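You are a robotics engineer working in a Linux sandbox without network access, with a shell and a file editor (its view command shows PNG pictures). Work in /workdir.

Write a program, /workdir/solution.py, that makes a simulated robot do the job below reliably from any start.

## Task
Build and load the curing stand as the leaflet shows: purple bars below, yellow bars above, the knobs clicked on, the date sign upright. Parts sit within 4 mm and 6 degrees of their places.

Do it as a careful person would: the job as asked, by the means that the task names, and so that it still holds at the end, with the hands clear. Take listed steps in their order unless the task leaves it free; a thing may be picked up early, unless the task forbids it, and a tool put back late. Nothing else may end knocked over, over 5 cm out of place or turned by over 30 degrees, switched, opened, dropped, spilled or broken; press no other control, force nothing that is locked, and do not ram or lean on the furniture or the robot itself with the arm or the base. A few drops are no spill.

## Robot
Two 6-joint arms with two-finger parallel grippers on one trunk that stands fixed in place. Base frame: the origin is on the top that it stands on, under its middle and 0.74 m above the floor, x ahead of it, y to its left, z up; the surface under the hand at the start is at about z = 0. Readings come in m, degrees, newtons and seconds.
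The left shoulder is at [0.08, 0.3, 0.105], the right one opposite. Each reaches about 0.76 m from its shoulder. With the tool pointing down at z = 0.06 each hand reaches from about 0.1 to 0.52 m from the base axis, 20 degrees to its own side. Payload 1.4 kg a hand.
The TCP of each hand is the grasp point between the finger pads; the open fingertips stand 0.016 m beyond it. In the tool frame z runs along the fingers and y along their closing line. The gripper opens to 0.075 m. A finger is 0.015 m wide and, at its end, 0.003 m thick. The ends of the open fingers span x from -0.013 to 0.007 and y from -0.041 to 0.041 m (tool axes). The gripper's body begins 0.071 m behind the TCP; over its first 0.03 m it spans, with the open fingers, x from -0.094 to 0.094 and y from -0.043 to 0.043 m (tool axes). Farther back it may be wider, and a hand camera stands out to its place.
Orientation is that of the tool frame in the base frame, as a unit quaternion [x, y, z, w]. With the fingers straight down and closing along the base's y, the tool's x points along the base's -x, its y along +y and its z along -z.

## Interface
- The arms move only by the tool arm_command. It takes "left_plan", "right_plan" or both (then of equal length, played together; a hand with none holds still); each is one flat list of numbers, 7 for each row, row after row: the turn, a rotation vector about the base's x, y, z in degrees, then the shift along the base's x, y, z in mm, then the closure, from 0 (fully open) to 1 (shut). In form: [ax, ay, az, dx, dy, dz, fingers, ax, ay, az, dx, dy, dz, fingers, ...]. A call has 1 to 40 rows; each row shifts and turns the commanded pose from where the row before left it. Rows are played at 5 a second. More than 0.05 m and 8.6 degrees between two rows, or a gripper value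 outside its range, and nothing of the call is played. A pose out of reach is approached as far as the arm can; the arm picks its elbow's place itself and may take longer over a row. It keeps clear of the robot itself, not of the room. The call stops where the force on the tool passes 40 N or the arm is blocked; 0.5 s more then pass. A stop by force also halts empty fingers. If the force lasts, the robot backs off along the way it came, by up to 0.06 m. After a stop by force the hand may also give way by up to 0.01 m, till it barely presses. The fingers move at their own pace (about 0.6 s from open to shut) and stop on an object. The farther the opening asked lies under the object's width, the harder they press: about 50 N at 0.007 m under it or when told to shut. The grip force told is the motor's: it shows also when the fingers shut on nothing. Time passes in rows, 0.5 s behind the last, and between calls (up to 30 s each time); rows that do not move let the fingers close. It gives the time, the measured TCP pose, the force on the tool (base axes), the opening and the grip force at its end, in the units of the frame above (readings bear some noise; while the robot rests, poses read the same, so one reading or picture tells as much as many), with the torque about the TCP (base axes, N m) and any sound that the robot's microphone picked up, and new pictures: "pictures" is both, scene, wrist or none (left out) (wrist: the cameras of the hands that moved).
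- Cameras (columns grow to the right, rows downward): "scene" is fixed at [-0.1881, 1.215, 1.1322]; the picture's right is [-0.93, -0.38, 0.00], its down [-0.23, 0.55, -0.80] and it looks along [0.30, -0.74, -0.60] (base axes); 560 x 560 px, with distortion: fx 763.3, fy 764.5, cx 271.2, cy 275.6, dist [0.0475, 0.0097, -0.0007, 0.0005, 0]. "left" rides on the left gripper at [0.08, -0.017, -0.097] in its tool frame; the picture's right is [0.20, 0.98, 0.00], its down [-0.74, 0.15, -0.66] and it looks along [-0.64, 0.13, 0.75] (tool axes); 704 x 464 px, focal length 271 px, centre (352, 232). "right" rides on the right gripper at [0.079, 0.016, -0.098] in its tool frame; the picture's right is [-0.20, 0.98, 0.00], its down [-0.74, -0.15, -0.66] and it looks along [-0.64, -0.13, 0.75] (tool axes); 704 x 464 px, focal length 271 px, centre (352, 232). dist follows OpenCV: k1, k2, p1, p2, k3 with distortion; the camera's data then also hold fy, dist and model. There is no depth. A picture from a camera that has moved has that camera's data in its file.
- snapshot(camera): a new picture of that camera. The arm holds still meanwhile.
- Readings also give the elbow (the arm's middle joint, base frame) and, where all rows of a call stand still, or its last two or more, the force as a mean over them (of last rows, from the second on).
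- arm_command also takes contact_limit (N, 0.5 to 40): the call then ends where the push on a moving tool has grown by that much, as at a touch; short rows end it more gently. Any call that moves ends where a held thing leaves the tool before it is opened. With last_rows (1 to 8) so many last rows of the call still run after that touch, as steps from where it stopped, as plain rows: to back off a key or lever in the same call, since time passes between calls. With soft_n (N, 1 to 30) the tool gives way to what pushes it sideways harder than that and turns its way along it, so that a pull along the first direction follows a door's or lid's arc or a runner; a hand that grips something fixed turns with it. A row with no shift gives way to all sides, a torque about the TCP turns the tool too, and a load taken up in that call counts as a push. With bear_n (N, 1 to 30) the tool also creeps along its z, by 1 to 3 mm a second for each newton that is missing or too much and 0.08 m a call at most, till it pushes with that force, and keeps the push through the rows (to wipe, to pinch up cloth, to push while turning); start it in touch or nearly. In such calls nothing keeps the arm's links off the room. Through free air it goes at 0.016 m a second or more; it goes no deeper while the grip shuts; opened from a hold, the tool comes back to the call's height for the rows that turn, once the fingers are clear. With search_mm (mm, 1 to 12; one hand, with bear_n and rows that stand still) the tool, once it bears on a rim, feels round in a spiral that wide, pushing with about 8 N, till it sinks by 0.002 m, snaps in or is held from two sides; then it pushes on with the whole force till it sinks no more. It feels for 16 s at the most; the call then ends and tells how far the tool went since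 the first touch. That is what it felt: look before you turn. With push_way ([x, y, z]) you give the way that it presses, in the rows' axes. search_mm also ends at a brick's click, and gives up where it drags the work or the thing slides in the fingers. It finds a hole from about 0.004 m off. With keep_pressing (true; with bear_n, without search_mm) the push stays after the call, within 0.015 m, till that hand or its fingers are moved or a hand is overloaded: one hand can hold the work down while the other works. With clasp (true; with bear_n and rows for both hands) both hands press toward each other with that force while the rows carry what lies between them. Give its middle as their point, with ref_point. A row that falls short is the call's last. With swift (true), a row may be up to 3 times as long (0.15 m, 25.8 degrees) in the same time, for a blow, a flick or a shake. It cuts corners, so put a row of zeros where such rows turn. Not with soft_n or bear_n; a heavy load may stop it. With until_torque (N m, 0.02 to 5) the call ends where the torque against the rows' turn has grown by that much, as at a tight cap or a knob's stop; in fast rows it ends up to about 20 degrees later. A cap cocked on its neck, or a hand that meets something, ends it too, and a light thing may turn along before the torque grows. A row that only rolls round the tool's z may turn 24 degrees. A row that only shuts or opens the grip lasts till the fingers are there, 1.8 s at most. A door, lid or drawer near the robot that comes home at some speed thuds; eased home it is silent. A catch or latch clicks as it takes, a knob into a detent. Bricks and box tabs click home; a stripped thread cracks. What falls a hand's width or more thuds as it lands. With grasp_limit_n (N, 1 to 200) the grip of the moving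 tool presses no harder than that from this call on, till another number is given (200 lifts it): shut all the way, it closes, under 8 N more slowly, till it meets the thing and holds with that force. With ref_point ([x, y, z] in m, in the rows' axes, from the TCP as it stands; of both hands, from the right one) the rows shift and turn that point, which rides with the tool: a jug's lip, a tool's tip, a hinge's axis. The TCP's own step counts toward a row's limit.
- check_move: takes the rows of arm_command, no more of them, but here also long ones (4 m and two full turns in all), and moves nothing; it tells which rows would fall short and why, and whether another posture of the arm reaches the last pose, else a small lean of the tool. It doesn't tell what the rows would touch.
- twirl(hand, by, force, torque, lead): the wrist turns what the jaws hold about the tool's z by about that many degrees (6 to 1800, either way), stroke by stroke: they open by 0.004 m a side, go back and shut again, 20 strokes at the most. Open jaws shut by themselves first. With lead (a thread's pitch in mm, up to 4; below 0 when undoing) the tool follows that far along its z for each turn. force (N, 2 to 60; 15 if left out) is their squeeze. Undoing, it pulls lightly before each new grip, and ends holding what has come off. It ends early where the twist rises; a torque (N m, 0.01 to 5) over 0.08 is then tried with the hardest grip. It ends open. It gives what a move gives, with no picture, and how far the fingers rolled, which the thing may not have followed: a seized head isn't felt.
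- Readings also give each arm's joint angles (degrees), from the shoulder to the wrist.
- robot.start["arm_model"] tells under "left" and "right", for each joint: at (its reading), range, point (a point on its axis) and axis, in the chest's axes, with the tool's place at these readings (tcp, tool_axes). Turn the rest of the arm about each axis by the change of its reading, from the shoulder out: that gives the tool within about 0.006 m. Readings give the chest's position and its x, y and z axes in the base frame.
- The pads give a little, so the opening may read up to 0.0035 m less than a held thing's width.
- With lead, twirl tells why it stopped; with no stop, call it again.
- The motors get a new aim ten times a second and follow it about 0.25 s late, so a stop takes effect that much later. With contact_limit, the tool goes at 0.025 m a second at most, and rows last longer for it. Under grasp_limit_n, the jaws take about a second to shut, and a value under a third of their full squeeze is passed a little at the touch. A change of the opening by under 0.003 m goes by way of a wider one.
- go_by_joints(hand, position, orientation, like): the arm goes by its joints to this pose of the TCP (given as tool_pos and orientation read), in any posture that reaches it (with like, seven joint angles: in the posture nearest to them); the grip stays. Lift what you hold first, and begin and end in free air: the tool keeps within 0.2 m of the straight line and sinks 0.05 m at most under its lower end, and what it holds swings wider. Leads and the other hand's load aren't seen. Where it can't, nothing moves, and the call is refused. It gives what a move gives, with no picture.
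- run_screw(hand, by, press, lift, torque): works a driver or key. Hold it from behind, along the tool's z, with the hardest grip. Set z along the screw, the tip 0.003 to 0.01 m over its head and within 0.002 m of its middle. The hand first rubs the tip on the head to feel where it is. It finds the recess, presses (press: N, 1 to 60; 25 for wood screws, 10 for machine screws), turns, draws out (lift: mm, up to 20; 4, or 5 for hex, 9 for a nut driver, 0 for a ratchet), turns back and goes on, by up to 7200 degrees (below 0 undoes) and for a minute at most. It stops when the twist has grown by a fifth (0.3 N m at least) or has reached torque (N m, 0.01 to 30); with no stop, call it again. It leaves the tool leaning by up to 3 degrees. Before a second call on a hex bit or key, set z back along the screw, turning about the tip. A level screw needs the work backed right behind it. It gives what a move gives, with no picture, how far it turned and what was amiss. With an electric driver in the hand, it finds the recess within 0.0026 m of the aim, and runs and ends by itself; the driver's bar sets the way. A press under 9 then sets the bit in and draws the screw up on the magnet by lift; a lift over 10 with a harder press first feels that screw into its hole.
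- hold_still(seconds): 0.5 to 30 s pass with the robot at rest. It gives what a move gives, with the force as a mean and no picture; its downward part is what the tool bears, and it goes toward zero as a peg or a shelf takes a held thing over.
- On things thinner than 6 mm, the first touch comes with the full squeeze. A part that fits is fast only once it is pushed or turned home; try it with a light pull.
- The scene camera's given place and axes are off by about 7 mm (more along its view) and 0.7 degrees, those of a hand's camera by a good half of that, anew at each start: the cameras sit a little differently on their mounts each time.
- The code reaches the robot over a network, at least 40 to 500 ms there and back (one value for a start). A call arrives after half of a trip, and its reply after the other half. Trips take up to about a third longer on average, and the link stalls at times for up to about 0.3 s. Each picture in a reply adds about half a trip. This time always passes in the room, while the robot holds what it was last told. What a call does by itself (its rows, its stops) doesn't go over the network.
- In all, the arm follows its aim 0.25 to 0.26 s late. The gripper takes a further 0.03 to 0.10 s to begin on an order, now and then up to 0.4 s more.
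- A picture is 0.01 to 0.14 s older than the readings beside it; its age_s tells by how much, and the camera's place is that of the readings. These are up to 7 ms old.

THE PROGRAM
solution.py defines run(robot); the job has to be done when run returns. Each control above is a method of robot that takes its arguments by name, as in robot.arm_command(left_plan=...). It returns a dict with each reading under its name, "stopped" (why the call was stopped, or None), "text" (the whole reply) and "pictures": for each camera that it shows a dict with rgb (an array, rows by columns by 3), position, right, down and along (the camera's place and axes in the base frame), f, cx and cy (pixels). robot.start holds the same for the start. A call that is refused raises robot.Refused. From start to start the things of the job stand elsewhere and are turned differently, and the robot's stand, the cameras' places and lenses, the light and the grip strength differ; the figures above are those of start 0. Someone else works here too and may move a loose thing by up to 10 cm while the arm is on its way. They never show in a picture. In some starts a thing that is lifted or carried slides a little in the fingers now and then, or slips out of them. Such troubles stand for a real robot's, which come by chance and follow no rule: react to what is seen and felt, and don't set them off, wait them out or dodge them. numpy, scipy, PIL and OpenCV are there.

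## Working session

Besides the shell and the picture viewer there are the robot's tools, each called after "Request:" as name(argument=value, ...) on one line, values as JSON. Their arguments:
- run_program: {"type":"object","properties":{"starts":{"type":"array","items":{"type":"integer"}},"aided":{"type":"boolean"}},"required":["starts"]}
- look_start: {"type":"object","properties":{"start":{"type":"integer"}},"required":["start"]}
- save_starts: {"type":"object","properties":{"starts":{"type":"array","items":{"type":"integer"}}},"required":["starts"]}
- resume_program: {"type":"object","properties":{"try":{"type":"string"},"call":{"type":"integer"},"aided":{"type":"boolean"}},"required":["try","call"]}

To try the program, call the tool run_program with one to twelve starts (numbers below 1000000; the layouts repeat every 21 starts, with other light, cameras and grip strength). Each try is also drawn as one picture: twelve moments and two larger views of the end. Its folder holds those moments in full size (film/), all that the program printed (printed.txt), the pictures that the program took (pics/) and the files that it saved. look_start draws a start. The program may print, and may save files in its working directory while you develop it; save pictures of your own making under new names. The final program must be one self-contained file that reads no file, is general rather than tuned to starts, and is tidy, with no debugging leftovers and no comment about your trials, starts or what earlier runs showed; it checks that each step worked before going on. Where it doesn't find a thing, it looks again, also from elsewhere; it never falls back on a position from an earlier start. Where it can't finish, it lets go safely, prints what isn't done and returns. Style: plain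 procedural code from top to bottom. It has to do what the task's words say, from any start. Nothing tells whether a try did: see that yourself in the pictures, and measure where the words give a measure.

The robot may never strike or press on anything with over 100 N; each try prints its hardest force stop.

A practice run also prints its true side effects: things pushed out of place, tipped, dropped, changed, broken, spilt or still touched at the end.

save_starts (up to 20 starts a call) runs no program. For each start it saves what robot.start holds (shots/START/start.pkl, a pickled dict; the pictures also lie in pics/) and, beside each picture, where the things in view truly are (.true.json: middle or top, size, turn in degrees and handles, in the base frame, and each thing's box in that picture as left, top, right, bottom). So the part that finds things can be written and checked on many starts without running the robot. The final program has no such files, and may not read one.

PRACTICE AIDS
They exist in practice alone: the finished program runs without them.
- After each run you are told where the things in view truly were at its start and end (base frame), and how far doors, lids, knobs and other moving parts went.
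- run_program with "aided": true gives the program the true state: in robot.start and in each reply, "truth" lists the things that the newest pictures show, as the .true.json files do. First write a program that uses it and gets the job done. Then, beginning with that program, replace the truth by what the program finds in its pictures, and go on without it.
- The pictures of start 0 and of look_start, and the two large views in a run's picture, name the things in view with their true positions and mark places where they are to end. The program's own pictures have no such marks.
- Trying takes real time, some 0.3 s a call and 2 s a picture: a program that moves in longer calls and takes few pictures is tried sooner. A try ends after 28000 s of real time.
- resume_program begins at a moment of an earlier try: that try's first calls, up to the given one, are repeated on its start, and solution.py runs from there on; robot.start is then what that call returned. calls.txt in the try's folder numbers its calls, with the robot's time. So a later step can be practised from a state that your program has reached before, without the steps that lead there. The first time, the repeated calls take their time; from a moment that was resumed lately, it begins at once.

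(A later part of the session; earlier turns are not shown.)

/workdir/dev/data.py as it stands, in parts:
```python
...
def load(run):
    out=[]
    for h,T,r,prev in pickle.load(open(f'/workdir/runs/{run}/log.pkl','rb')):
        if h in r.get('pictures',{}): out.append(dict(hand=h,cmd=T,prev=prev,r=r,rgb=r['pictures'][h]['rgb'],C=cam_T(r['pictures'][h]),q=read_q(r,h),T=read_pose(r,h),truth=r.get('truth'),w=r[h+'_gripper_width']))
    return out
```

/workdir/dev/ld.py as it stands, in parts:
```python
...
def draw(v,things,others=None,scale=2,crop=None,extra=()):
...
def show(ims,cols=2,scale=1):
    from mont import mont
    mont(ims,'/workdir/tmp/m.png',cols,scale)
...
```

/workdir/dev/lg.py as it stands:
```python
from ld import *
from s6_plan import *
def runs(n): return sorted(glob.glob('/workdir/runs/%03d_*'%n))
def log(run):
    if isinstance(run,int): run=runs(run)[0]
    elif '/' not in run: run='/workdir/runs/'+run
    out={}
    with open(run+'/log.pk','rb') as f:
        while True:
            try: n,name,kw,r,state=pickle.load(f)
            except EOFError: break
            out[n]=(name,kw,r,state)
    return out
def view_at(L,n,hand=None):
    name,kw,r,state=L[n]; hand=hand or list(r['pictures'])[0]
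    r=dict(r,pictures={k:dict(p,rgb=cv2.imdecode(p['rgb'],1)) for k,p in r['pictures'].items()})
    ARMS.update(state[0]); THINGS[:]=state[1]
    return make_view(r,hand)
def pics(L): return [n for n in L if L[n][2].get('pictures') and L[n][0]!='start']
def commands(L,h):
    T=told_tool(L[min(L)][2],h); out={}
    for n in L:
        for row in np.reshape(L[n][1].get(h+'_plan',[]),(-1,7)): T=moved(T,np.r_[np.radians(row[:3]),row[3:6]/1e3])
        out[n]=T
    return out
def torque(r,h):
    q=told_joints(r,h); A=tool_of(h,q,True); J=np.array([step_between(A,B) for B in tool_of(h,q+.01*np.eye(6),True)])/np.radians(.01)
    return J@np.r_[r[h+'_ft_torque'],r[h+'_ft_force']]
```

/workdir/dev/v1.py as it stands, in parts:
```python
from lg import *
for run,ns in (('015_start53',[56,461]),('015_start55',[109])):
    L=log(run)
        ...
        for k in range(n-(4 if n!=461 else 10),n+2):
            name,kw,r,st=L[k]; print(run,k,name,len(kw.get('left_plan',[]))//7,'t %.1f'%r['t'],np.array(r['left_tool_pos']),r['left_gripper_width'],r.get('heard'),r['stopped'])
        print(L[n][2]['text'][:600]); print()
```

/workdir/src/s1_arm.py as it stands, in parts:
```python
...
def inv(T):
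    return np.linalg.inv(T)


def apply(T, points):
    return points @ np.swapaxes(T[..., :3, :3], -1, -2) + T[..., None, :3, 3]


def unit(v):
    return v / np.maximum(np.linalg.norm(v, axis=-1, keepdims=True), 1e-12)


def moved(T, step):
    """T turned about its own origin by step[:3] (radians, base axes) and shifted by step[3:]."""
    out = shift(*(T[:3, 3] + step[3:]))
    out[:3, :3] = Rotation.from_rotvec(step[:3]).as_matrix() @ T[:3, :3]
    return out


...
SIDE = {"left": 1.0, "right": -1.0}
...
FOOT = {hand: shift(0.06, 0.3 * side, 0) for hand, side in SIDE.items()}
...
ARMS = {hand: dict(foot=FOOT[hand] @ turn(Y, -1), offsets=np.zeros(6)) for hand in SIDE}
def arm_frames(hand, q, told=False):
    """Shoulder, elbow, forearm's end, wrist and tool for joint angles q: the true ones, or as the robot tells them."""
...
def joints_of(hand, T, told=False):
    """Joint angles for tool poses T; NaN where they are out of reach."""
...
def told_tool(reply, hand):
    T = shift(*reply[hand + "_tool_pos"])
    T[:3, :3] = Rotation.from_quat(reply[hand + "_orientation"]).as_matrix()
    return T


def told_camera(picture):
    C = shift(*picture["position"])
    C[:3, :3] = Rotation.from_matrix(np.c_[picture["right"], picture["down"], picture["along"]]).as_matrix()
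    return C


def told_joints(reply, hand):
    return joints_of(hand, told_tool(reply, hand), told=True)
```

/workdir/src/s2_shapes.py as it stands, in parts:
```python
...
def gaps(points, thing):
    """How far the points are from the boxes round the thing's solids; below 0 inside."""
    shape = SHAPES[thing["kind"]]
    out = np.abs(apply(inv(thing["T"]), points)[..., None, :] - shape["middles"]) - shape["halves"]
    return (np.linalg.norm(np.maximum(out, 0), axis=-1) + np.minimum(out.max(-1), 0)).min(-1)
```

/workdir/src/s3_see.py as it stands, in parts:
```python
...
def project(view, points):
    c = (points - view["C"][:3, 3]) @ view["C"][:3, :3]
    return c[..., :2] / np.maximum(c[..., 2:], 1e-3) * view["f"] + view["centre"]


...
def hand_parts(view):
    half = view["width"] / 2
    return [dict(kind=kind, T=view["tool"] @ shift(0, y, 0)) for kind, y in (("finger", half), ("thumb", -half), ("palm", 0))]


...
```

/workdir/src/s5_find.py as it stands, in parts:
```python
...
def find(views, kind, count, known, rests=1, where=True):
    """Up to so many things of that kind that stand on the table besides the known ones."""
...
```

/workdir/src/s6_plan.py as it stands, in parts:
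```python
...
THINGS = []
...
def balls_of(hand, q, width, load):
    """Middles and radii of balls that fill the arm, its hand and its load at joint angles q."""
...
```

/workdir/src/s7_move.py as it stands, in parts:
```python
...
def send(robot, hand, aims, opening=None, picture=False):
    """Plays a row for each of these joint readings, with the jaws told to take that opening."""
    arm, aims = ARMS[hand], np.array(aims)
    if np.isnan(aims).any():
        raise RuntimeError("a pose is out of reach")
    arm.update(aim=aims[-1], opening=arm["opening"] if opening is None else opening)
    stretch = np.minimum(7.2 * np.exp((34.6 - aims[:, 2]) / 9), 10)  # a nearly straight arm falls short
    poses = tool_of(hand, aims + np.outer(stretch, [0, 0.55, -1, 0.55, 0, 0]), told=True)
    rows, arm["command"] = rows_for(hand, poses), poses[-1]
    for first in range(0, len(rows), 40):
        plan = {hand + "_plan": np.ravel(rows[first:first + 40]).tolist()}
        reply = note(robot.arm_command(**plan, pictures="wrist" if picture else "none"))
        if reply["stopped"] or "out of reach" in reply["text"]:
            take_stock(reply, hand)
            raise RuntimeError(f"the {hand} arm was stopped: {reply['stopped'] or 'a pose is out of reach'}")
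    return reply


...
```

View /workdir/runs/015_start51/film.png

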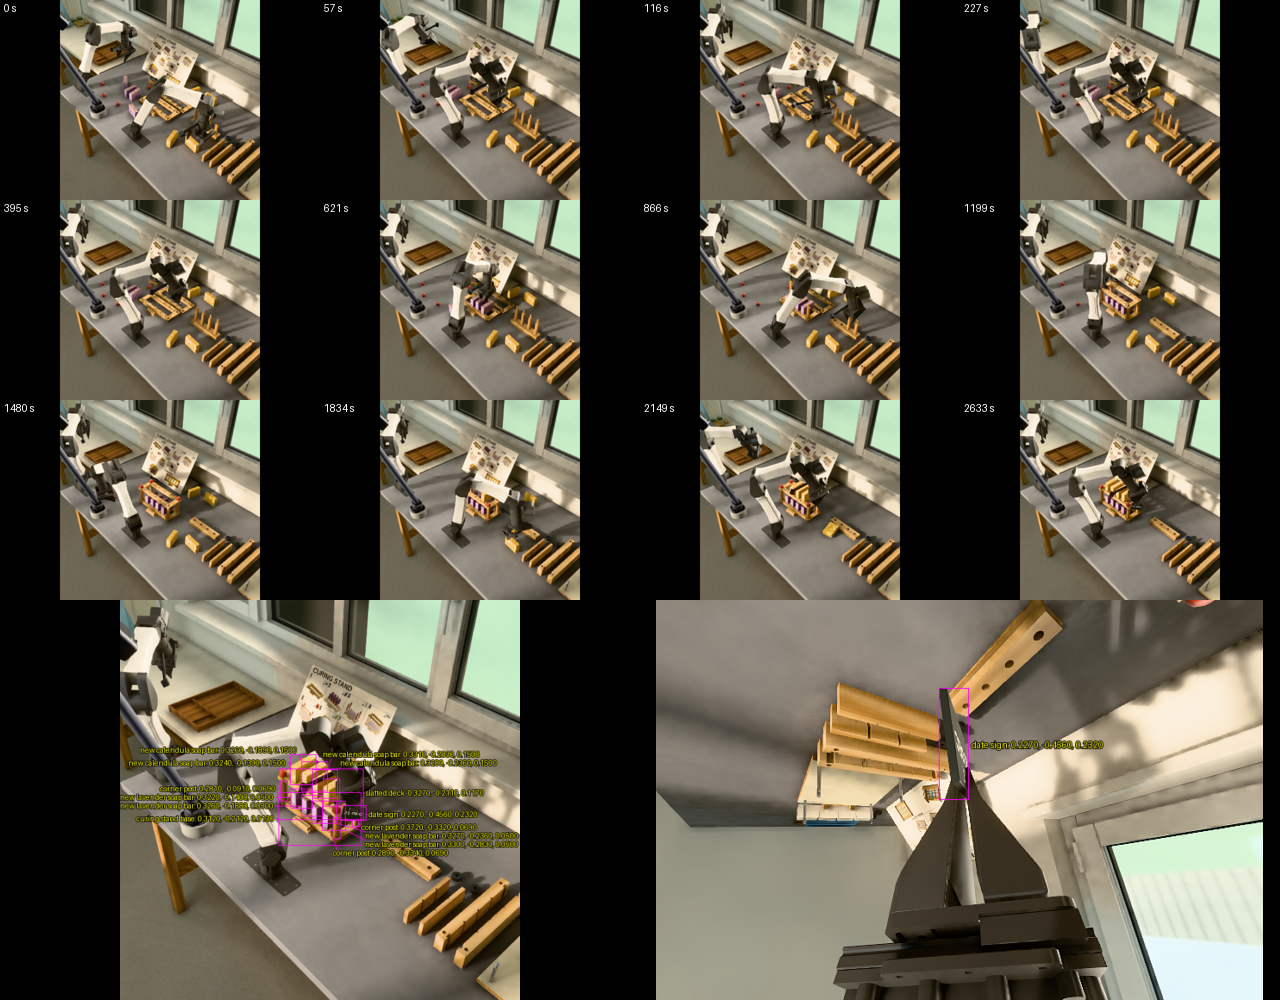

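```bash
cd /workdir/dev; cat > v2.py <<'E'
from lg import *
L=log('015_start51')
for n in list(range(661,668))+list(range(845,856)):
    if n not in L: continue
    name,kw,r,st=L[n]
    if 'right_tool_pos' not in r: print(n,name); continue
    q=told_joints(r,'right'); F=arm_frames('right',q,True)
    print(n,name,len(kw.get('right_plan',[]))//7,'q',q.round(),'elbow',F[1][:3,3],'fore',F[2][:3,3],'tool',F[4][:3,3],r['right_ft_force'],r.get('heard'),r['stopped'])
view_at(L,664)
for t in THINGS: print(t['kind'],t['T'][:3,3],t.get('place'))
E
python v2.py; ls ../runs/015_start51/film
```

```text
661 arm_command 6 q [-43.   1. 119.  39.  67. -47.] elbow [ 0.08 -0.32  0.37] fore [ 0.25 -0.48  0.3 ] tool [ 0.32 -0.5   0.06] [-0.4, 0.3, -2.0] None None
662 arm_command 40 q [ -8. -17. 146.  55. 145. -58.] elbow [ 0.   -0.29  0.36] fore [ 0.23 -0.32  0.25] tool [ 0.17 -0.48  0.11] [-0.5, -2.8, 5.8] None None
663 arm_command 6 q [ -8. -18. 148.  52. 146. -58.] elbow [-0.   -0.29  0.36] fore [ 0.22 -0.32  0.25] tool [ 0.17 -0.48  0.11] [-0.5, -5.9, 6.5] None None
664 arm_command 1 q [ -8. -18. 148.  52. 146. -58.] elbow [-0.   -0.29  0.36] fore [ 0.22 -0.32  0.25] tool [ 0.17 -0.48  0.11] [-1.4, -4.8, 6.4] None None
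665 arm_command 30 q [ -8. -18. 148.  43. 145. -57.] elbow [-0.   -0.29  0.36] fore [ 0.22 -0.32  0.24] tool [ 0.19 -0.48  0.1 ] [-1.0, -0.8, 0.2] pop stopped in row 25 (right hand): the arm was blocked (forearm on something outside); the commanded pose is now the measured one
666 arm_command 2 q [ -8. -18. 148.  43. 145. -57.] elbow [-0.   -0.29  0.36] fore [ 0.22 -0.32  0.24] tool [ 0.19 -0.48  0.1 ] [-0.3, -0.8, 0.9] None None
667 arm_command 5 q [ -8. -20. 145.  52. 145. -57.] elbow [-0.01 -0.29  0.35] fore [ 0.22 -0.32  0.26] tool [ 0.18 -0.48  0.12] [-1.0, -0.3, -3.0] None None
845 arm_command 17 q [ 29.  50.  51.  63.  51. -68.] elbow [ 0.25 -0.19  0.27] fore [ 0.47 -0.07  0.28] tool [0.48 0.02 0.06] [-0.6, -0.2, 0.1] None None
846 arm_command 3 q [ 29.  51.  50.  64.  51. -68.] elbow [ 0.25 -0.19  0.27] fore [ 0.47 -0.07  0.29] tool [0.48 0.02 0.06] [0.1, 0.1, 0.5] None None
847 arm_command 19 q [ 29.  51.  44.  69.  52. -68.] elbow [ 0.26 -0.19  0.27] fore [ 0.47 -0.07  0.31] tool [0.48 0.02 0.08] [-1.0, -1.1, -0.1] None None
848 arm_command 3 q [ 29.  52.  40.  72.  52. -68.] elbow [ 0.26 -0.19  0.27] fore [ 0.47 -0.07  0.32] tool [0.48 0.02 0.09] [-0.9, 0.0, 0.3] None None
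849 arm_command 2 q [ 29.  54.  36.  74.  52. -68.] elbow [ 0.26 -0.19  0.26] fore [ 0.48 -0.06  0.32] tool [0.48 0.02 0.1 ] [-2.3, -1.0, -1.1] None None
850 arm_command 3 q [ 30.  55.  30.  77.  52. -68.] elbow [ 0.27 -0.18  0.25] fore [ 0.47 -0.06  0.33] tool [0.49 0.02 0.11] [-3.8, -1.8, -0.4] None None
851 arm_command 4 q [ 30.  53.  16.  79.  51. -68.] elbow [ 0.26 -0.19  0.26] fore [ 0.44 -0.08  0.4 ] tool [0.5  0.03 0.2 ] [-0.4, -0.4, 2.0] None stopped in row 4 (right hand): the arm was blocked (upper arm on something outside); the commanded pose is now the measured one
852 arm_command 2 q [ 30.  55.  19.  80.  52. -68.] elbow [ 0.26 -0.18  0.26] fore [ 0.45 -0.08  0.38] tool [0.49 0.03 0.17] [5.6, 0.9, 3.4] None None
853 arm_command 2 q [ 30.  59.  17.  84.  52. -68.] elbow [ 0.27 -0.18  0.24] fore [ 0.47 -0.07  0.36] tool [0.49 0.02 0.14] [0.4, 0.4, -2.5] None None
854 arm_command 40 q [-40. -15.  87.  74.  83.  -8.] elbow [ 0.02 -0.27  0.36] fore [ 0.19 -0.41  0.49] tool [ 0.27 -0.46  0.27] [0.8, 0.5, 0.2] None None
855 arm_command 10 q [-48. -23.  94.  73.  86.  -2.] elbow [ 0.   -0.24  0.35] fore [ 0.15 -0.4   0.48] tool [ 0.22 -0.47  0.26] [1.2, -0.1, 1.0] None None
leaflet [ 0.53  0.   -0.  ] None
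leaflet [ 0.5 -0.8  0. ] None
trunk [0. 0. 0.] None
pedestal [ 0.06  0.3  -0.  ] None
pedestal [ 0.06 -0.3  -0.  ] None
purple [ 0.32 -0.29  0.05] 3
purple [ 0.31 -0.14  0.05] 0
purple [ 0.32 -0.19  0.05] 1
purple [ 0.32 -0.24  0.05] 2
base [ 0.32 -0.22  0.  ] None
rack [ 0.39 -0.53 -0.  ] None
post [ 0.27 -0.1   0.01] 3
post [ 0.36 -0.34  0.01] 0
post [ 0.35 -0.09  0.01] 1
post [ 0.28 -0.34  0.01] 2
yellow [ 0.32 -0.19  0.15] 1
yellow [ 0.32 -0.29  0.15] 3
knob [ 0.36 -0.34  0.12] 0
knob [ 0.28 -0.34  0.12] 2
knob [ 0.27 -0.1   0.12] 3
knob [ 0.35 -0.09  0.12] 1
holder [0.47 0.01 0.  ] None
sign [0.47 0.01 0.01] None
deck [ 0.32 -0.22  0.11] 0
yellow [ 0.32 -0.24  0.15] 2
yellow [ 0.32 -0.49  0.01] None
00_0s.png
01_57s.png
02_116s.png
03_227s.png
04_395s.png
05_621s.png
06_866s.png
07_1199s.png
08_1480s.png
09_1834s.png
10_2149s.png
11_2633s.png
```

```bash
cd /workdir/dev; cat > v3.py <<'E'
from lg import *
for run in ('015_start43','015_start45','015_start55'):
    L=log(run); c=0
    for n in L:
        name,kw,r,st=L[n]
        if name=='arm_command' and 'out of reach' in r['text']:
            h='left' if 'left_plan' in kw else 'right'
            i=r['text'].find('out of reach'); line=[l for l in r['text'].split('\n') if 'out of reach' in l][0]
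            p=max(k for k in L if k<n and L[k][0]=='arm_command')
            print(run,n,h,len(kw[h+'_plan'])//7,'from',told_joints(L[p][2],h).round(),'to',told_joints(r,h).round(),np.array(r[h+'_tool_pos']),'\n    ',line[:330]); c+=1
            if c>3: break
E
python v3.py; cd ../runs; grep -v -E "others|other arm" 015_start43/printed.txt | grep -B32 "does not go in" | cut -c1-190
```

```text
015_start43 640 left 17 from [ 84.  15. 113.  -5.  86.  -3.] to [ 84.  15. 113.  -5.  86.  -2.] [ 0.1  -0.2   0.09] 
     left hand out of reach, approached as far as the arm can: row 1 (row 1: the arm would meet the robot's body; short by 0.005 m and 1.0 degrees)
015_start43 750 left 17 from [ 84.  16. 112.  -6.  85.  -3.] to [ 85.  16. 113.  -8.  86.  -2.] [ 0.1  -0.2   0.09] 
     left hand out of reach, approached as far as the arm can: row 1 (row 1: the arm would meet the robot's body; short by 0.004 m and 0.0 degrees)
015_start43 803 left 17 from [ 84.  16. 112.  -6.  85.  -2.] to [ 85.  16. 113.  -8.  86.  -2.] [ 0.1  -0.2   0.09] 
     left hand out of reach, approached as far as the arm can: row 1 (row 1: the arm would meet the robot's body; short by 0.004 m and 0.0 degrees)
015_start43 857 left 17 from [ 84.  16. 112.  -6.  85.  -2.] to [ 85.  16. 113.  -7.  86.  -1.] [ 0.1  -0.2   0.09] 
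     left hand out of reach, approached as far as the arm can: row 1 (row 1: the arm would meet the robot's body; short by 0.005 m and 1.0 degrees)
015_start45 443 left 17 from [ 78.  41.  71.  26. 125.  43.] to [ 78.  42.  73.  24. 125.  42.] [ 0.24 -0.24  0.06] 
     left hand out of reach, approached as far as the arm can: row 7 (row 7: the arm would meet the robot's body; short by 0.008 m and 0.0 degrees)
015_start55 453 right 31 from [ 38.   0.  82.  55. 107.  12.] to [ 86.  37.  66.  62. 106.  45.] [0.11 0.16 0.08] 
     right hand out of reach, approached as far as the arm can: row 28 (row 28: the arm would meet the robot's body; short by 0.004 m and 1.0 degrees)
[241]   stand base 0.92 304 [0.39 0.38 0.13] [ 0.01 -0.02  0.09] doubt [0.14 0.06 0.17]
[241]   miss [  0.86   0.7  -17.19] [-0.16  0.19 -0.01]
[244]   settle 2 [0.35 0.21 0.12] [ 0.2  -0.18 -0.1 ] droop [-0.31  0.03 -0.66 -0.22  0.66 -0.18] q [53. 15. 89. 60. 98. 22.]
[245]   ease 0.0 4.0 [-0.22 -0.85  1.34] [0.06 0.02 0.24] F [-1.2 -0.5 -1.2] 
[246]   ease 3 1.0 [-0.73 -0.94  6.96] [ 0.05 -0.22 -0.01] F [-1.7 -1.5  3.8] 
[249]   load 0.69 108 [ 0.88 -0.07  0.54] [-0.19  0.18  0.09] doubt [0.18 0.09 0.32] TRUE post [285.   3.  97.] yaw -50.0 tilt 2
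[249]   stand base 0.90 265 [ 0.16 -0.77  0.09] [-0.01 -0.01 -0.03] doubt [0.14 0.06 0.17]
[249]   miss [ -1.74  -3.15 -35.76] [-0.64  0.65 -0.11]
[254]   settle 3 [ 0.07 -0.52 -2.64] [-0.28  0.49  0.08] droop [-0.19  0.65 -0.03 -0.03 -0.18 -0.02] q [53. 15. 89. 59. 98. 23.]
[255]   load 0.62 106 [ 1.27  0.01 -0.82] [-0.34  1.73  0.15] doubt [0.19 0.09 0.22] TRUE post [285.   0.  83.] yaw -51.0 tilt 2
[255]   stand base 0.92 287 [-1.12  1.4  -0.28] [-0.01  0.    0.15] doubt [0.13 0.06 0.16]
[255]   miss [ -1.35   0.67 -23.13] [ 0.28 -0.96  0.25]
[259]   settle 3 [-1.69  0.07 -3.47] [-0.24  0.23 -0.05] droop [-0.14  1.54  0.79 -0.54 -0.68  0.38] q [54. 14. 91. 57. 99. 23.]
[261]   ease 0.0 3.0 [ 1.09  0.46 15.5 ] [ 1.27 -1.27 -0.02] F [-1.4 -2.2 13. ] 
[264]   load 0.63 107 [ 1.1  -0.2   0.47] [-0.18  1.11  0.08] doubt [0.19 0.09 0.31] TRUE post [283.   3.  83.] yaw -50.0 tilt 3
[264]   stand base 0.93 286 [ 0.19 -0.14  0.06] [-0.   -0.   -0.04] doubt [0.14 0.06 0.17]
[264]   miss [ -1.06  -2.1  -22.08] [ 0.01  0.73 -0.05]
[269]   settle 3 [-1.1  -1.93 -2.52] [-0.85  0.36  0.01] droop [-0.15  2.14  1.15  0.49 -0.42  0.36] q [54. 14. 91. 57. 98. 23.]
[270]   load 0.65 107 [ 1.27 -0.12  0.17] [-0.21  1.07  0.09] doubt [0.18 0.09 0.28] TRUE post [284.   3.  83.] yaw -50.0 tilt 3
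[270]   stand base 0.92 288 [ 0.07 -0.29 -0.37] [-0.03  0.02 -0.  ] doubt [0.14 0.06 0.17]
[270]   miss [ -1.41  -3.57 -22.02] [-0.93  0.41  0.01]
[274]   settle 3 [-1.6  -1.83 -2.67] [-0.97  0.4   0.23] droop [-0.21  3.    1.32  1.94 -0.35 -0.04] q [53. 14. 91. 57. 98. 23.]
[276]   ease 0.0 5.0 [ 1.25  1.05 14.46] [ 1.71 -1.17  0.12] F [-1.1 -1.8 16.3] 
[279]   load 0.65 106 [ 1.69  0.05 -0.52] [-0.34  1.75  0.15] doubt [0.18 0.09 0.23] TRUE post [286.   5.  83.] yaw -51.0 tilt 2
[279]   stand base 0.91 281 [ 0.01 -1.01  0.06] [-0.05  0.02  0.1 ] doubt [0.15 0.06 0.19]
[279]   miss [ -1.41  -4.45 -22.42] [ 0.41 -0.76  0.21]
[284]   settle 3 [-0.88 -2.57 -3.11] [-0.76  0.61 -0.08] droop [-0.37  3.    2.03  3.   -0.32 -0.28] q [54. 13. 92. 56. 99. 23.]
[285]   load 0.67 108 [ 1.18 -0.07  1.14] [-0.18  0.26  0.08] doubt [0.17 0.09 0.28] TRUE post [284.   3.  83.] yaw -50.0 tilt 4
[285]   stand base 0.93 285 [ 0.83 -0.25 -0.08] [-0.06  0.01 -0.04] doubt [0.15 0.06 0.17]
[285]   miss [ -2.03  -4.16 -20.87] [-1.35  2.02 -0.13]
[289]   settle 3 [-1.15 -2.39 -1.82] [-0.69  0.41  0.04] droop [-0.35  3.    1.74  3.   -0.12 -0.42] q [53. 15. 89. 59. 98. 22.]
[291]   ease 0.0 4.0 [ 0.59  1.11 13.71] [ 1.35 -1.31  0.28] F [-1.2 -0.3 15.2] 
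Trouble: the post part does not go in
```

```bash
cd /workdir/dev; grep -v -E "other arm" ../runs/015_start43/printed.txt | awk -F'[][]' '{n=$2+0} (n>=205 && n<=241)' | cut -c1-170; cat > v4.py <<'E'
from lg import *
L=log('015_start43'); P=[n for n in pics(L) if 195<n<256]; print(P)
ims=[]
for n in P[-6:]:
    v=view_at(L,n); ld=ARMS[v['hand']]['load']
    if ld: t=dict(kind='post',T=v['tool']@ld['taken']); ims.append(draw(v,[t],[t]+hand_parts(v),3,[250,60,450,330]))
show(ims,3)
E
python v4.py
```

```text
[206]   settle 1 [ 0.72 -0.32  0.41] [-0.27  0.09 -0.02] droop [-0.08  0.16 -0.35  0.01 -0.01  0.05] q [-17.   8. 103.  51.  88.  -8.]
[207]   shut 0.0185 [-0.71 -0.05 -0.5 ]
[208]   ease 0.0 0.0 [-2.87  0.62 -1.46] [ 0.07  0.16 -0.02] F [ 0.3 -1.2 -0.2] 
[212]   load 0.93 106 [0.13 0.44 0.78] [-0.5   0.91  0.2 ] doubt [0.15 0.07 0.21] TRUE post [278.   3. 116.] yaw -52.0 tilt 1
[212]   stand base 0.91 264 [ 0.74 -1.72  0.22] [ 0.02 -0.02 -0.27] doubt [0.15 0.06 0.19]
[212]   miss [  5.24  -3.6  -46.09] [-0.52 -0.92 -0.6 ]
[217]   settle 3 [0.63 0.12 2.67] [ 0.26 -0.12 -0.16] droop [-0.26 -0.11 -0.52  0.31  0.    0.  ] q [54. 14. 91. 58. 99. 23.]
[218]   load 0.89 107 [-0.58  0.05  2.01] [-0.14 -0.79  0.06] doubt [0.14 0.07 0.27] TRUE post [283.  -1.  86.] yaw -53.0 tilt 1
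[218]   stand base 0.93 302 [-0.4   0.65 -0.05] [-0.01  0.01  0.09] doubt [0.14 0.06 0.17]
[218]   miss [ -1.02   1.04 -15.49] [-0.19  1.57 -0.09]
[220]   settle 1 [-0.76 -0.08  0.3 ] [-0.1   0.05 -0.15] droop [-0.33  0.04 -0.61  0.22 -0.01 -0.14] q [53. 16. 88. 60. 97. 22.]
[221]   ease 0.0 2.0 [ 0.38 -0.04  0.93] [ 0.26 -0.13  0.06] F [1.2 1.7 2.7] 
[222]   ease 3 1.0 [-0.85  0.15  7.25] [ 0.37 -0.23  0.32] F [ 0.5 -0.8  5.7] 
[225]   load 0.65 108 [ 0.74 -0.11  0.74] [-0.17  0.13  0.07] doubt [0.18 0.09 0.34] TRUE post [283.   1.  97.] yaw -50.0 tilt 1
[225]   stand base 0.88 282 [-0.06 -0.5   0.19] [-0.01  0.    0.03] doubt [0.13 0.06 0.16]
[225]   miss [  0.98  -0.45 -36.07] [ 0.01 -0.6  -0.18]
[227]   settle 0 [ 0.48  0.12 -0.44] [-0.1  -0.28 -0.06] droop [-0.33  0.04 -0.61  0.22 -0.01 -0.14] q [53. 15. 89. 59. 98. 22.]
[228]   load 0.71 108 [ 0.14 -0.25  2.96] [-0.02 -1.09  0.01] doubt [0.18 0.09 0.4 ] TRUE post [282.   0.  81.] yaw -50.0 tilt 1
[228]   stand base 0.92 298 [ 0.28  0.01 -0.06] [-0.01 -0.01 -0.09] doubt [0.13 0.06 0.16]
[228]   miss [ -0.06  -0.25 -17.53] [-0.53  0.86 -0.16]
[230]   settle 1 [ 0.35 -0.06 -0.01] [0.   0.04 0.14] droop [-0.28  0.1  -0.57  0.29  0.04 -0.09] q [53. 16. 87. 61. 97. 23.]
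[232]   ease 0.0 3.0 [-0.52 -0.77  0.65] [ 0.08 -0.25 -0.25] F [-0.2  0.1 -0.1] 
[233]   ease 3 1.0 [-1.42 -0.09  5.62] [ 0.14 -0.02  0.37] F [-1.1 -0.8  4.6] 
[236]   load 0.64 107 [ 0.98 -0.05  0.08] [-0.26  0.9   0.12] doubt [0.18 0.09 0.26] TRUE post [282.   0.  97.] yaw -50.0 tilt 0
[236]   stand base 0.92 288 [ 0.18 -0.4  -0.09] [ 0.01 -0.   -0.1 ] doubt [0.13 0.06 0.16]
[236]   miss [  2.42   1.19 -36.79] [ 0.42 -2.04 -0.12]
[240]   settle 2 [0.62 0.44 0.46] [ 0.12 -0.58 -0.1 ] droop [-0.25  0.12 -0.51 -0.15  0.45 -0.06] q [53. 15. 90. 59. 98. 23.]
[241]   load 0.68 108 [ 0.55 -0.12  1.5 ] [-0.17  0.07  0.08] doubt [0.18 0.09 0.4 ] TRUE post [282.   0.  79.] yaw -50.0 tilt 2
[241]   stand base 0.92 304 [0.39 0.38 0.13] [ 0.01 -0.02  0.09] doubt [0.14 0.06 0.17]
[241]   miss [  0.86   0.7  -17.19] [-0.16  0.19 -0.01]
[199, 203, 212, 218, 225, 228, 236, 241, 249, 255]
```

View /workdir/tmp/m.png

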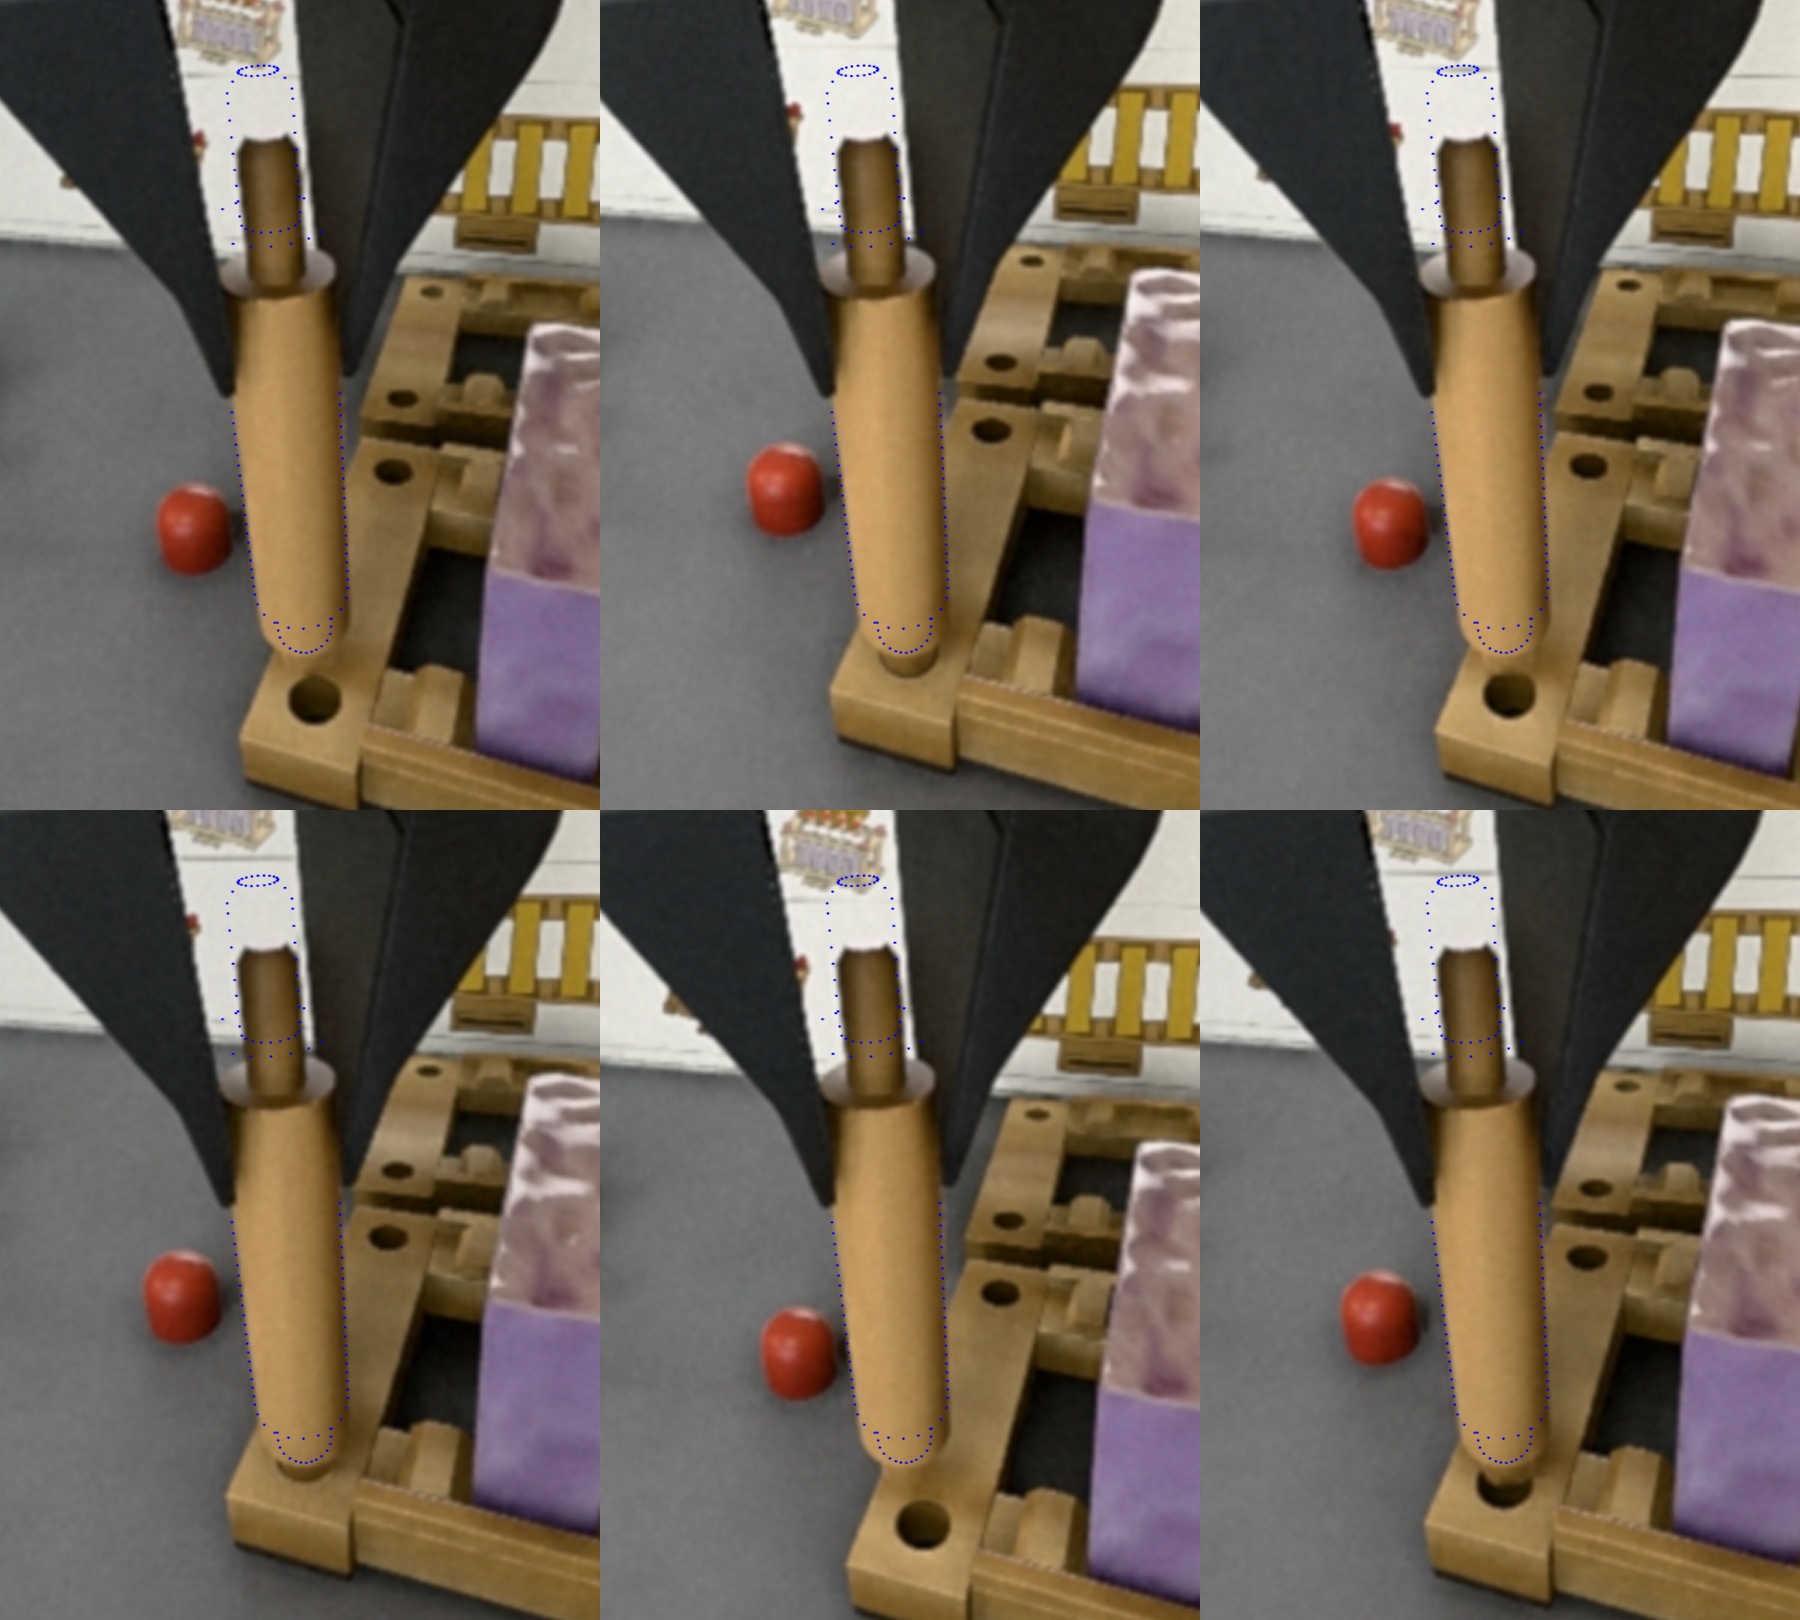

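```bash
cd /workdir/dev; cat > v5.py <<'E'
from lg import *
import re
body=[dict(kind='trunk',T=np.eye(4))]+[dict(kind='pedestal',T=FOOT[h]) for h in SIDE]
def parts(h,q):
    pts,r=balls_of(h,q,0.05,None); out=[]
    for t in body:
        g=gaps(pts,t)-r; out.append('%s %3.0f(%d)'%(t['kind'][:3],g.min()*1e3,g.argmin()-len(r)))
    e=apply(inv(arm_frames(h,q)[1]),pts[:-7]); e[:,2]-=np.clip(e[:,2],-.264,0); out.append('up %3.0f'%((np.linalg.norm(e,axis=1)-r[:-7]-.045).min()*1e3))
    return ' '.join(out)
oks=[]
for run in sorted(glob.glob('/workdir/runs/015_*')):
    L=log(run); 
    for h in SIDE: ARMS[h].update(foot=FOOT[h],offsets=np.zeros(6))
    last=None
    for n in L:
        name,kw,r,st=L[n]
        if name=='check_move':
            h='left' if 'left_plan' in kw else 'right'
            T=told_tool(last,h)
            for row in np.reshape(kw[h+'_plan'],(-1,7)): T=moved(T,np.r_[np.radians(row[:3]),row[3:6]/1e3])
            q=joints_of(h,T,True)
            if np.isnan(q).any(): continue
            if "robot's body" in r['text']: print(run[-2:],n,h,q.round(),T[:3,3],parts(h,q),re.search(r'short by [^;)]*',r['text']).group(0))
            elif 'every row' in r['text']: oks.append((min(float(x) for x in re.findall(r'[a-z]+ +(-?\d+)',parts(h,q))),h,q.round(),T[:3,3],parts(h,q)))
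        elif 'left_tool_pos' in r:
            last=r
            if 'out of reach' in r['text']:
                h='left' if 'left_plan' in kw else 'right'; print('   ran',run[-2:],n,h,told_joints(r,h).round(),parts(h,told_joints(r,h)))
print('ok'); 
for o in sorted(oks,key=lambda o:o[0])[:14]: print(*o[1:])
E
python v5.py
```

```text
43 632 left [ 91.  27.  94.  16. 114.  28.] [ 0.1  -0.21  0.07] tru  -3(-2) ped  63(-7) ped  17(-64) up 170 short by 0.052 m and 4.0 degrees
43 633 left [ 91.  29.  85.  37. 106.  33.] [ 0.08 -0.18  0.06] tru  -3(-2) ped  63(-7) ped  26(-52) up 165 short by 0.042 m and 2.0 degrees
43 634 left [ 87.  20. 107.   4.  95.   6.] [ 0.09 -0.19  0.07] tru   7(-8) ped  64(-7) ped  45(-104) up 163 short by 0.011 m and 0.0 degrees
   ran 43 640 left [ 84.  15. 113.  -5.  86.  -2.] tru  23(-8) ped  65(-7) ped  47(-104) up 160
43 742 left [ 87.  38.  71.  41. 105.  29.] [ 0.11 -0.22  0.06] tru  13(-3) ped  65(-7) ped  -4(-64) up 165 short by 0.015 m and 1.0 degrees
   ran 43 750 left [ 85.  16. 113.  -8.  86.  -2.] tru  22(-8) ped  64(-7) ped  40(-104) up 159
   ran 43 803 left [ 85.  16. 113.  -8.  86.  -2.] tru  22(-8) ped  64(-7) ped  40(-104) up 160
   ran 43 857 left [ 85.  16. 113.  -7.  86.  -1.] tru  21(-8) ped  64(-7) ped  41(-104) up 160
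   ran 43 911 left [ 84.  16. 113.  -8.  85.  -2.] tru  23(-8) ped  64(-7) ped  39(-104) up 160
   ran 43 962 left [ 87.  19. 115. -21.  97.   6.] tru   5(-13) ped  64(-7) ped  11(-104) up 158
   ran 43 1017 left [ 87.  19. 116. -23.  96.   5.] tru   8(-13) ped  64(-7) ped  11(-104) up 157
45 127 left [-21. -19. 140.  58.  89. -27.] [0.18 0.37 0.04] tru 209(-5) ped  -5(-8) ped 512(-7) up  -6 short by 0.005 m and 1.0 degrees
   ran 45 443 left [ 78.  42.  73.  24. 125.  42.] tru  56(-4) ped  64(-7) ped  41(-8) up 177
53 379 left [-94. -21. 147.  56.  90.  52.] [0.09 0.43 0.02] tru 165(-5) ped  40(-106) ped 479(-5) up  20 short by 0.04 m and 5.0 degrees
53 780 left [-89. -15. 144.  54.  89.  31.] [0.09 0.43 0.02] tru 188(-5) ped  30(-8) ped 501(-6) up  35 short by 0.019 m and 2.0 degrees
53 782 left [-90. -20. 147.  56.  89.  25.] [0.08 0.41 0.02] tru 169(-5) ped  10(-8) ped 485(-6) up  14 short by 0.037 m and 5.0 degrees
55 448 right [ 86.  38.  77.  47. 100.  24.] [0.1  0.16 0.02] tru  10(-8) ped  16(-120) ped  65(-7) up 163 short by 0.009 m and 1.0 degrees
   ran 55 453 right [ 86.  37.  66.  62. 106.  45.] tru  19(-3) ped  34(-118) ped  64(-7) up 164
ok
left [ 36. -46. 134.  59.  60. -34.] [0.16 0.15 0.14] tru 145(-52) ped  -2(-8) ped 394(-52) up   2
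left [ 76.   0.  95.  69. 114.  66.] [ 0.17 -0.    0.17] tru  -1(-8) ped  68(-7) ped 226(-54) up 165
left [-15.  -4. 133.  63.  95. -20.] [0.18 0.37 0.04] tru 238(-5) ped   6(-8) ped 527(-7) up   0
left [  87.   11.  110.   51.  102. -102.] [ 0.16 -0.04  0.06] tru   4(-13) ped  66(-7) ped 174(-108) up 162
left [ 88.  19. 117. -20.  96.   5.] [ 0.1  -0.22  0.07] tru   5(-13) ped  64(-7) ped  23(-104) up 156
left [ 88.  -5. 123.  47.  95. -11.] [0.09 0.04 0.06] tru   5(-74) ped  68(-7) ped 220(-34) up  61
left [ 87.  20. 117. -21.  96.   4.] [ 0.1  -0.22  0.07] tru   7(-13) ped  64(-7) ped  23(-104) up 156
left [-62.  15. 136.  73.  77.  21.] [0.14 0.34 0.04] tru 283(-170) ped   7(-152) ped 575(-7) up  18
right [84. 27. 94. 35. 90.  5.] [0.1  0.13 0.03] tru   9(-8) ped  58(-120) ped  63(-7) up 162
right [-27. -26. 142.  54.  97.  22.] [ 0.2  -0.37  0.04] tru 190(-5) ped 500(-7) ped  16(-8) up  10
left [ 85. -16. 115.  59. 136.  69.] [0.17 0.04 0.17] tru  10(-8) ped  62(-7) ped 270(-54) up 159
left [ 13. -10. 128.  65.  90.   5.] [0.22 0.26 0.06] tru 233(-8) ped  21(-8) ped 479(-38) up  10
left [ 85.  17. 114.  -8.  86.  -2.] [ 0.09 -0.2   0.07] tru  11(-8) ped  64(-7) ped  47(-104) up 159
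left [ 85. -16. 114.  60. 136.  69.] [0.17 0.04 0.17] tru  11(-8) ped  62(-7) ped 271(-54) up 160
```

```bash
cd /workdir/dev; cat > v6.py <<'E'
from lg import *
ims=[]
for s in range(20):
    r=pickle.load(open(f'/workdir/shots/{s}/start.pkl','rb')); p=r['pictures']['scene']
    C=told_camera(p); v=dict(C=C,f=p['f'],centre=np.array([p['cx'],p['cy']])-.5)
    for h in SIDE:
        q=told_joints(r,h); F=arm_frames(h,q,True); uv=project(v,F[3][:3,3][None])[0]
        d=np.linalg.norm(F[3][:3,3]-C[:3,3]); side=abs(unit(F[3][:3,3]-C[:3,3])@F[3][:3,1])
        if 70<uv[0]<490 and 70<uv[1]<490: ims.append((side/d,s,h,p,v,q,F,uv))
ims.sort(key=lambda a:-a[0]); out=[]
for _,s,h,p,v,q,F,uv in ims[:6]:
    S=3; im=cv2.resize(p['rgb'][:,:,::-1],None,fx=S,fy=S,interpolation=cv2.INTER_CUBIC)
    ARMS[h].update(foot=FOOT[h]); pts,r=balls_of(h,q,.075,None)
    for P,R in zip(pts[-17:],r[-17:]):
        u=project(v,P[None])[0]; cv2.circle(im,tuple(((u+.5)*S).astype(int)),int(S*v['f']*R/((P-v['C'][:3,3])@v['C'][:3,2])),(0,255,0),1)
    for f in F: cv2.circle(im,tuple(((project(v,f[:3,3][None])[0]+.5)*S).astype(int)),4,(0,0,255),-1)
    c=(uv*S).astype(int); im=cv2.copyMakeBorder(im,300,300,300,300,0)[c[1]:c[1]+600,c[0]:c[0]+600]; out.append(im); print(s,h,q.round())
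cv2.imwrite('/workdir/tmp/m.png',np.vstack([np.hstack(out[:3]),np.hstack(out[3:6])]))
E
python v6.py
```

```text
8 left [-62.  22.  81.  77.  91. -62.]
8 right [ 0. 26. 73. 82. 90.  1.]
11 left [ 0. 25. 76. 80. 90.  1.]
10 left [ 0. 25. 77. 78. 90.  1.]
16 right [ 0. 26. 74. 82. 90.  0.]
6 right [ 0. 26. 74. 82. 90.  1.]
```

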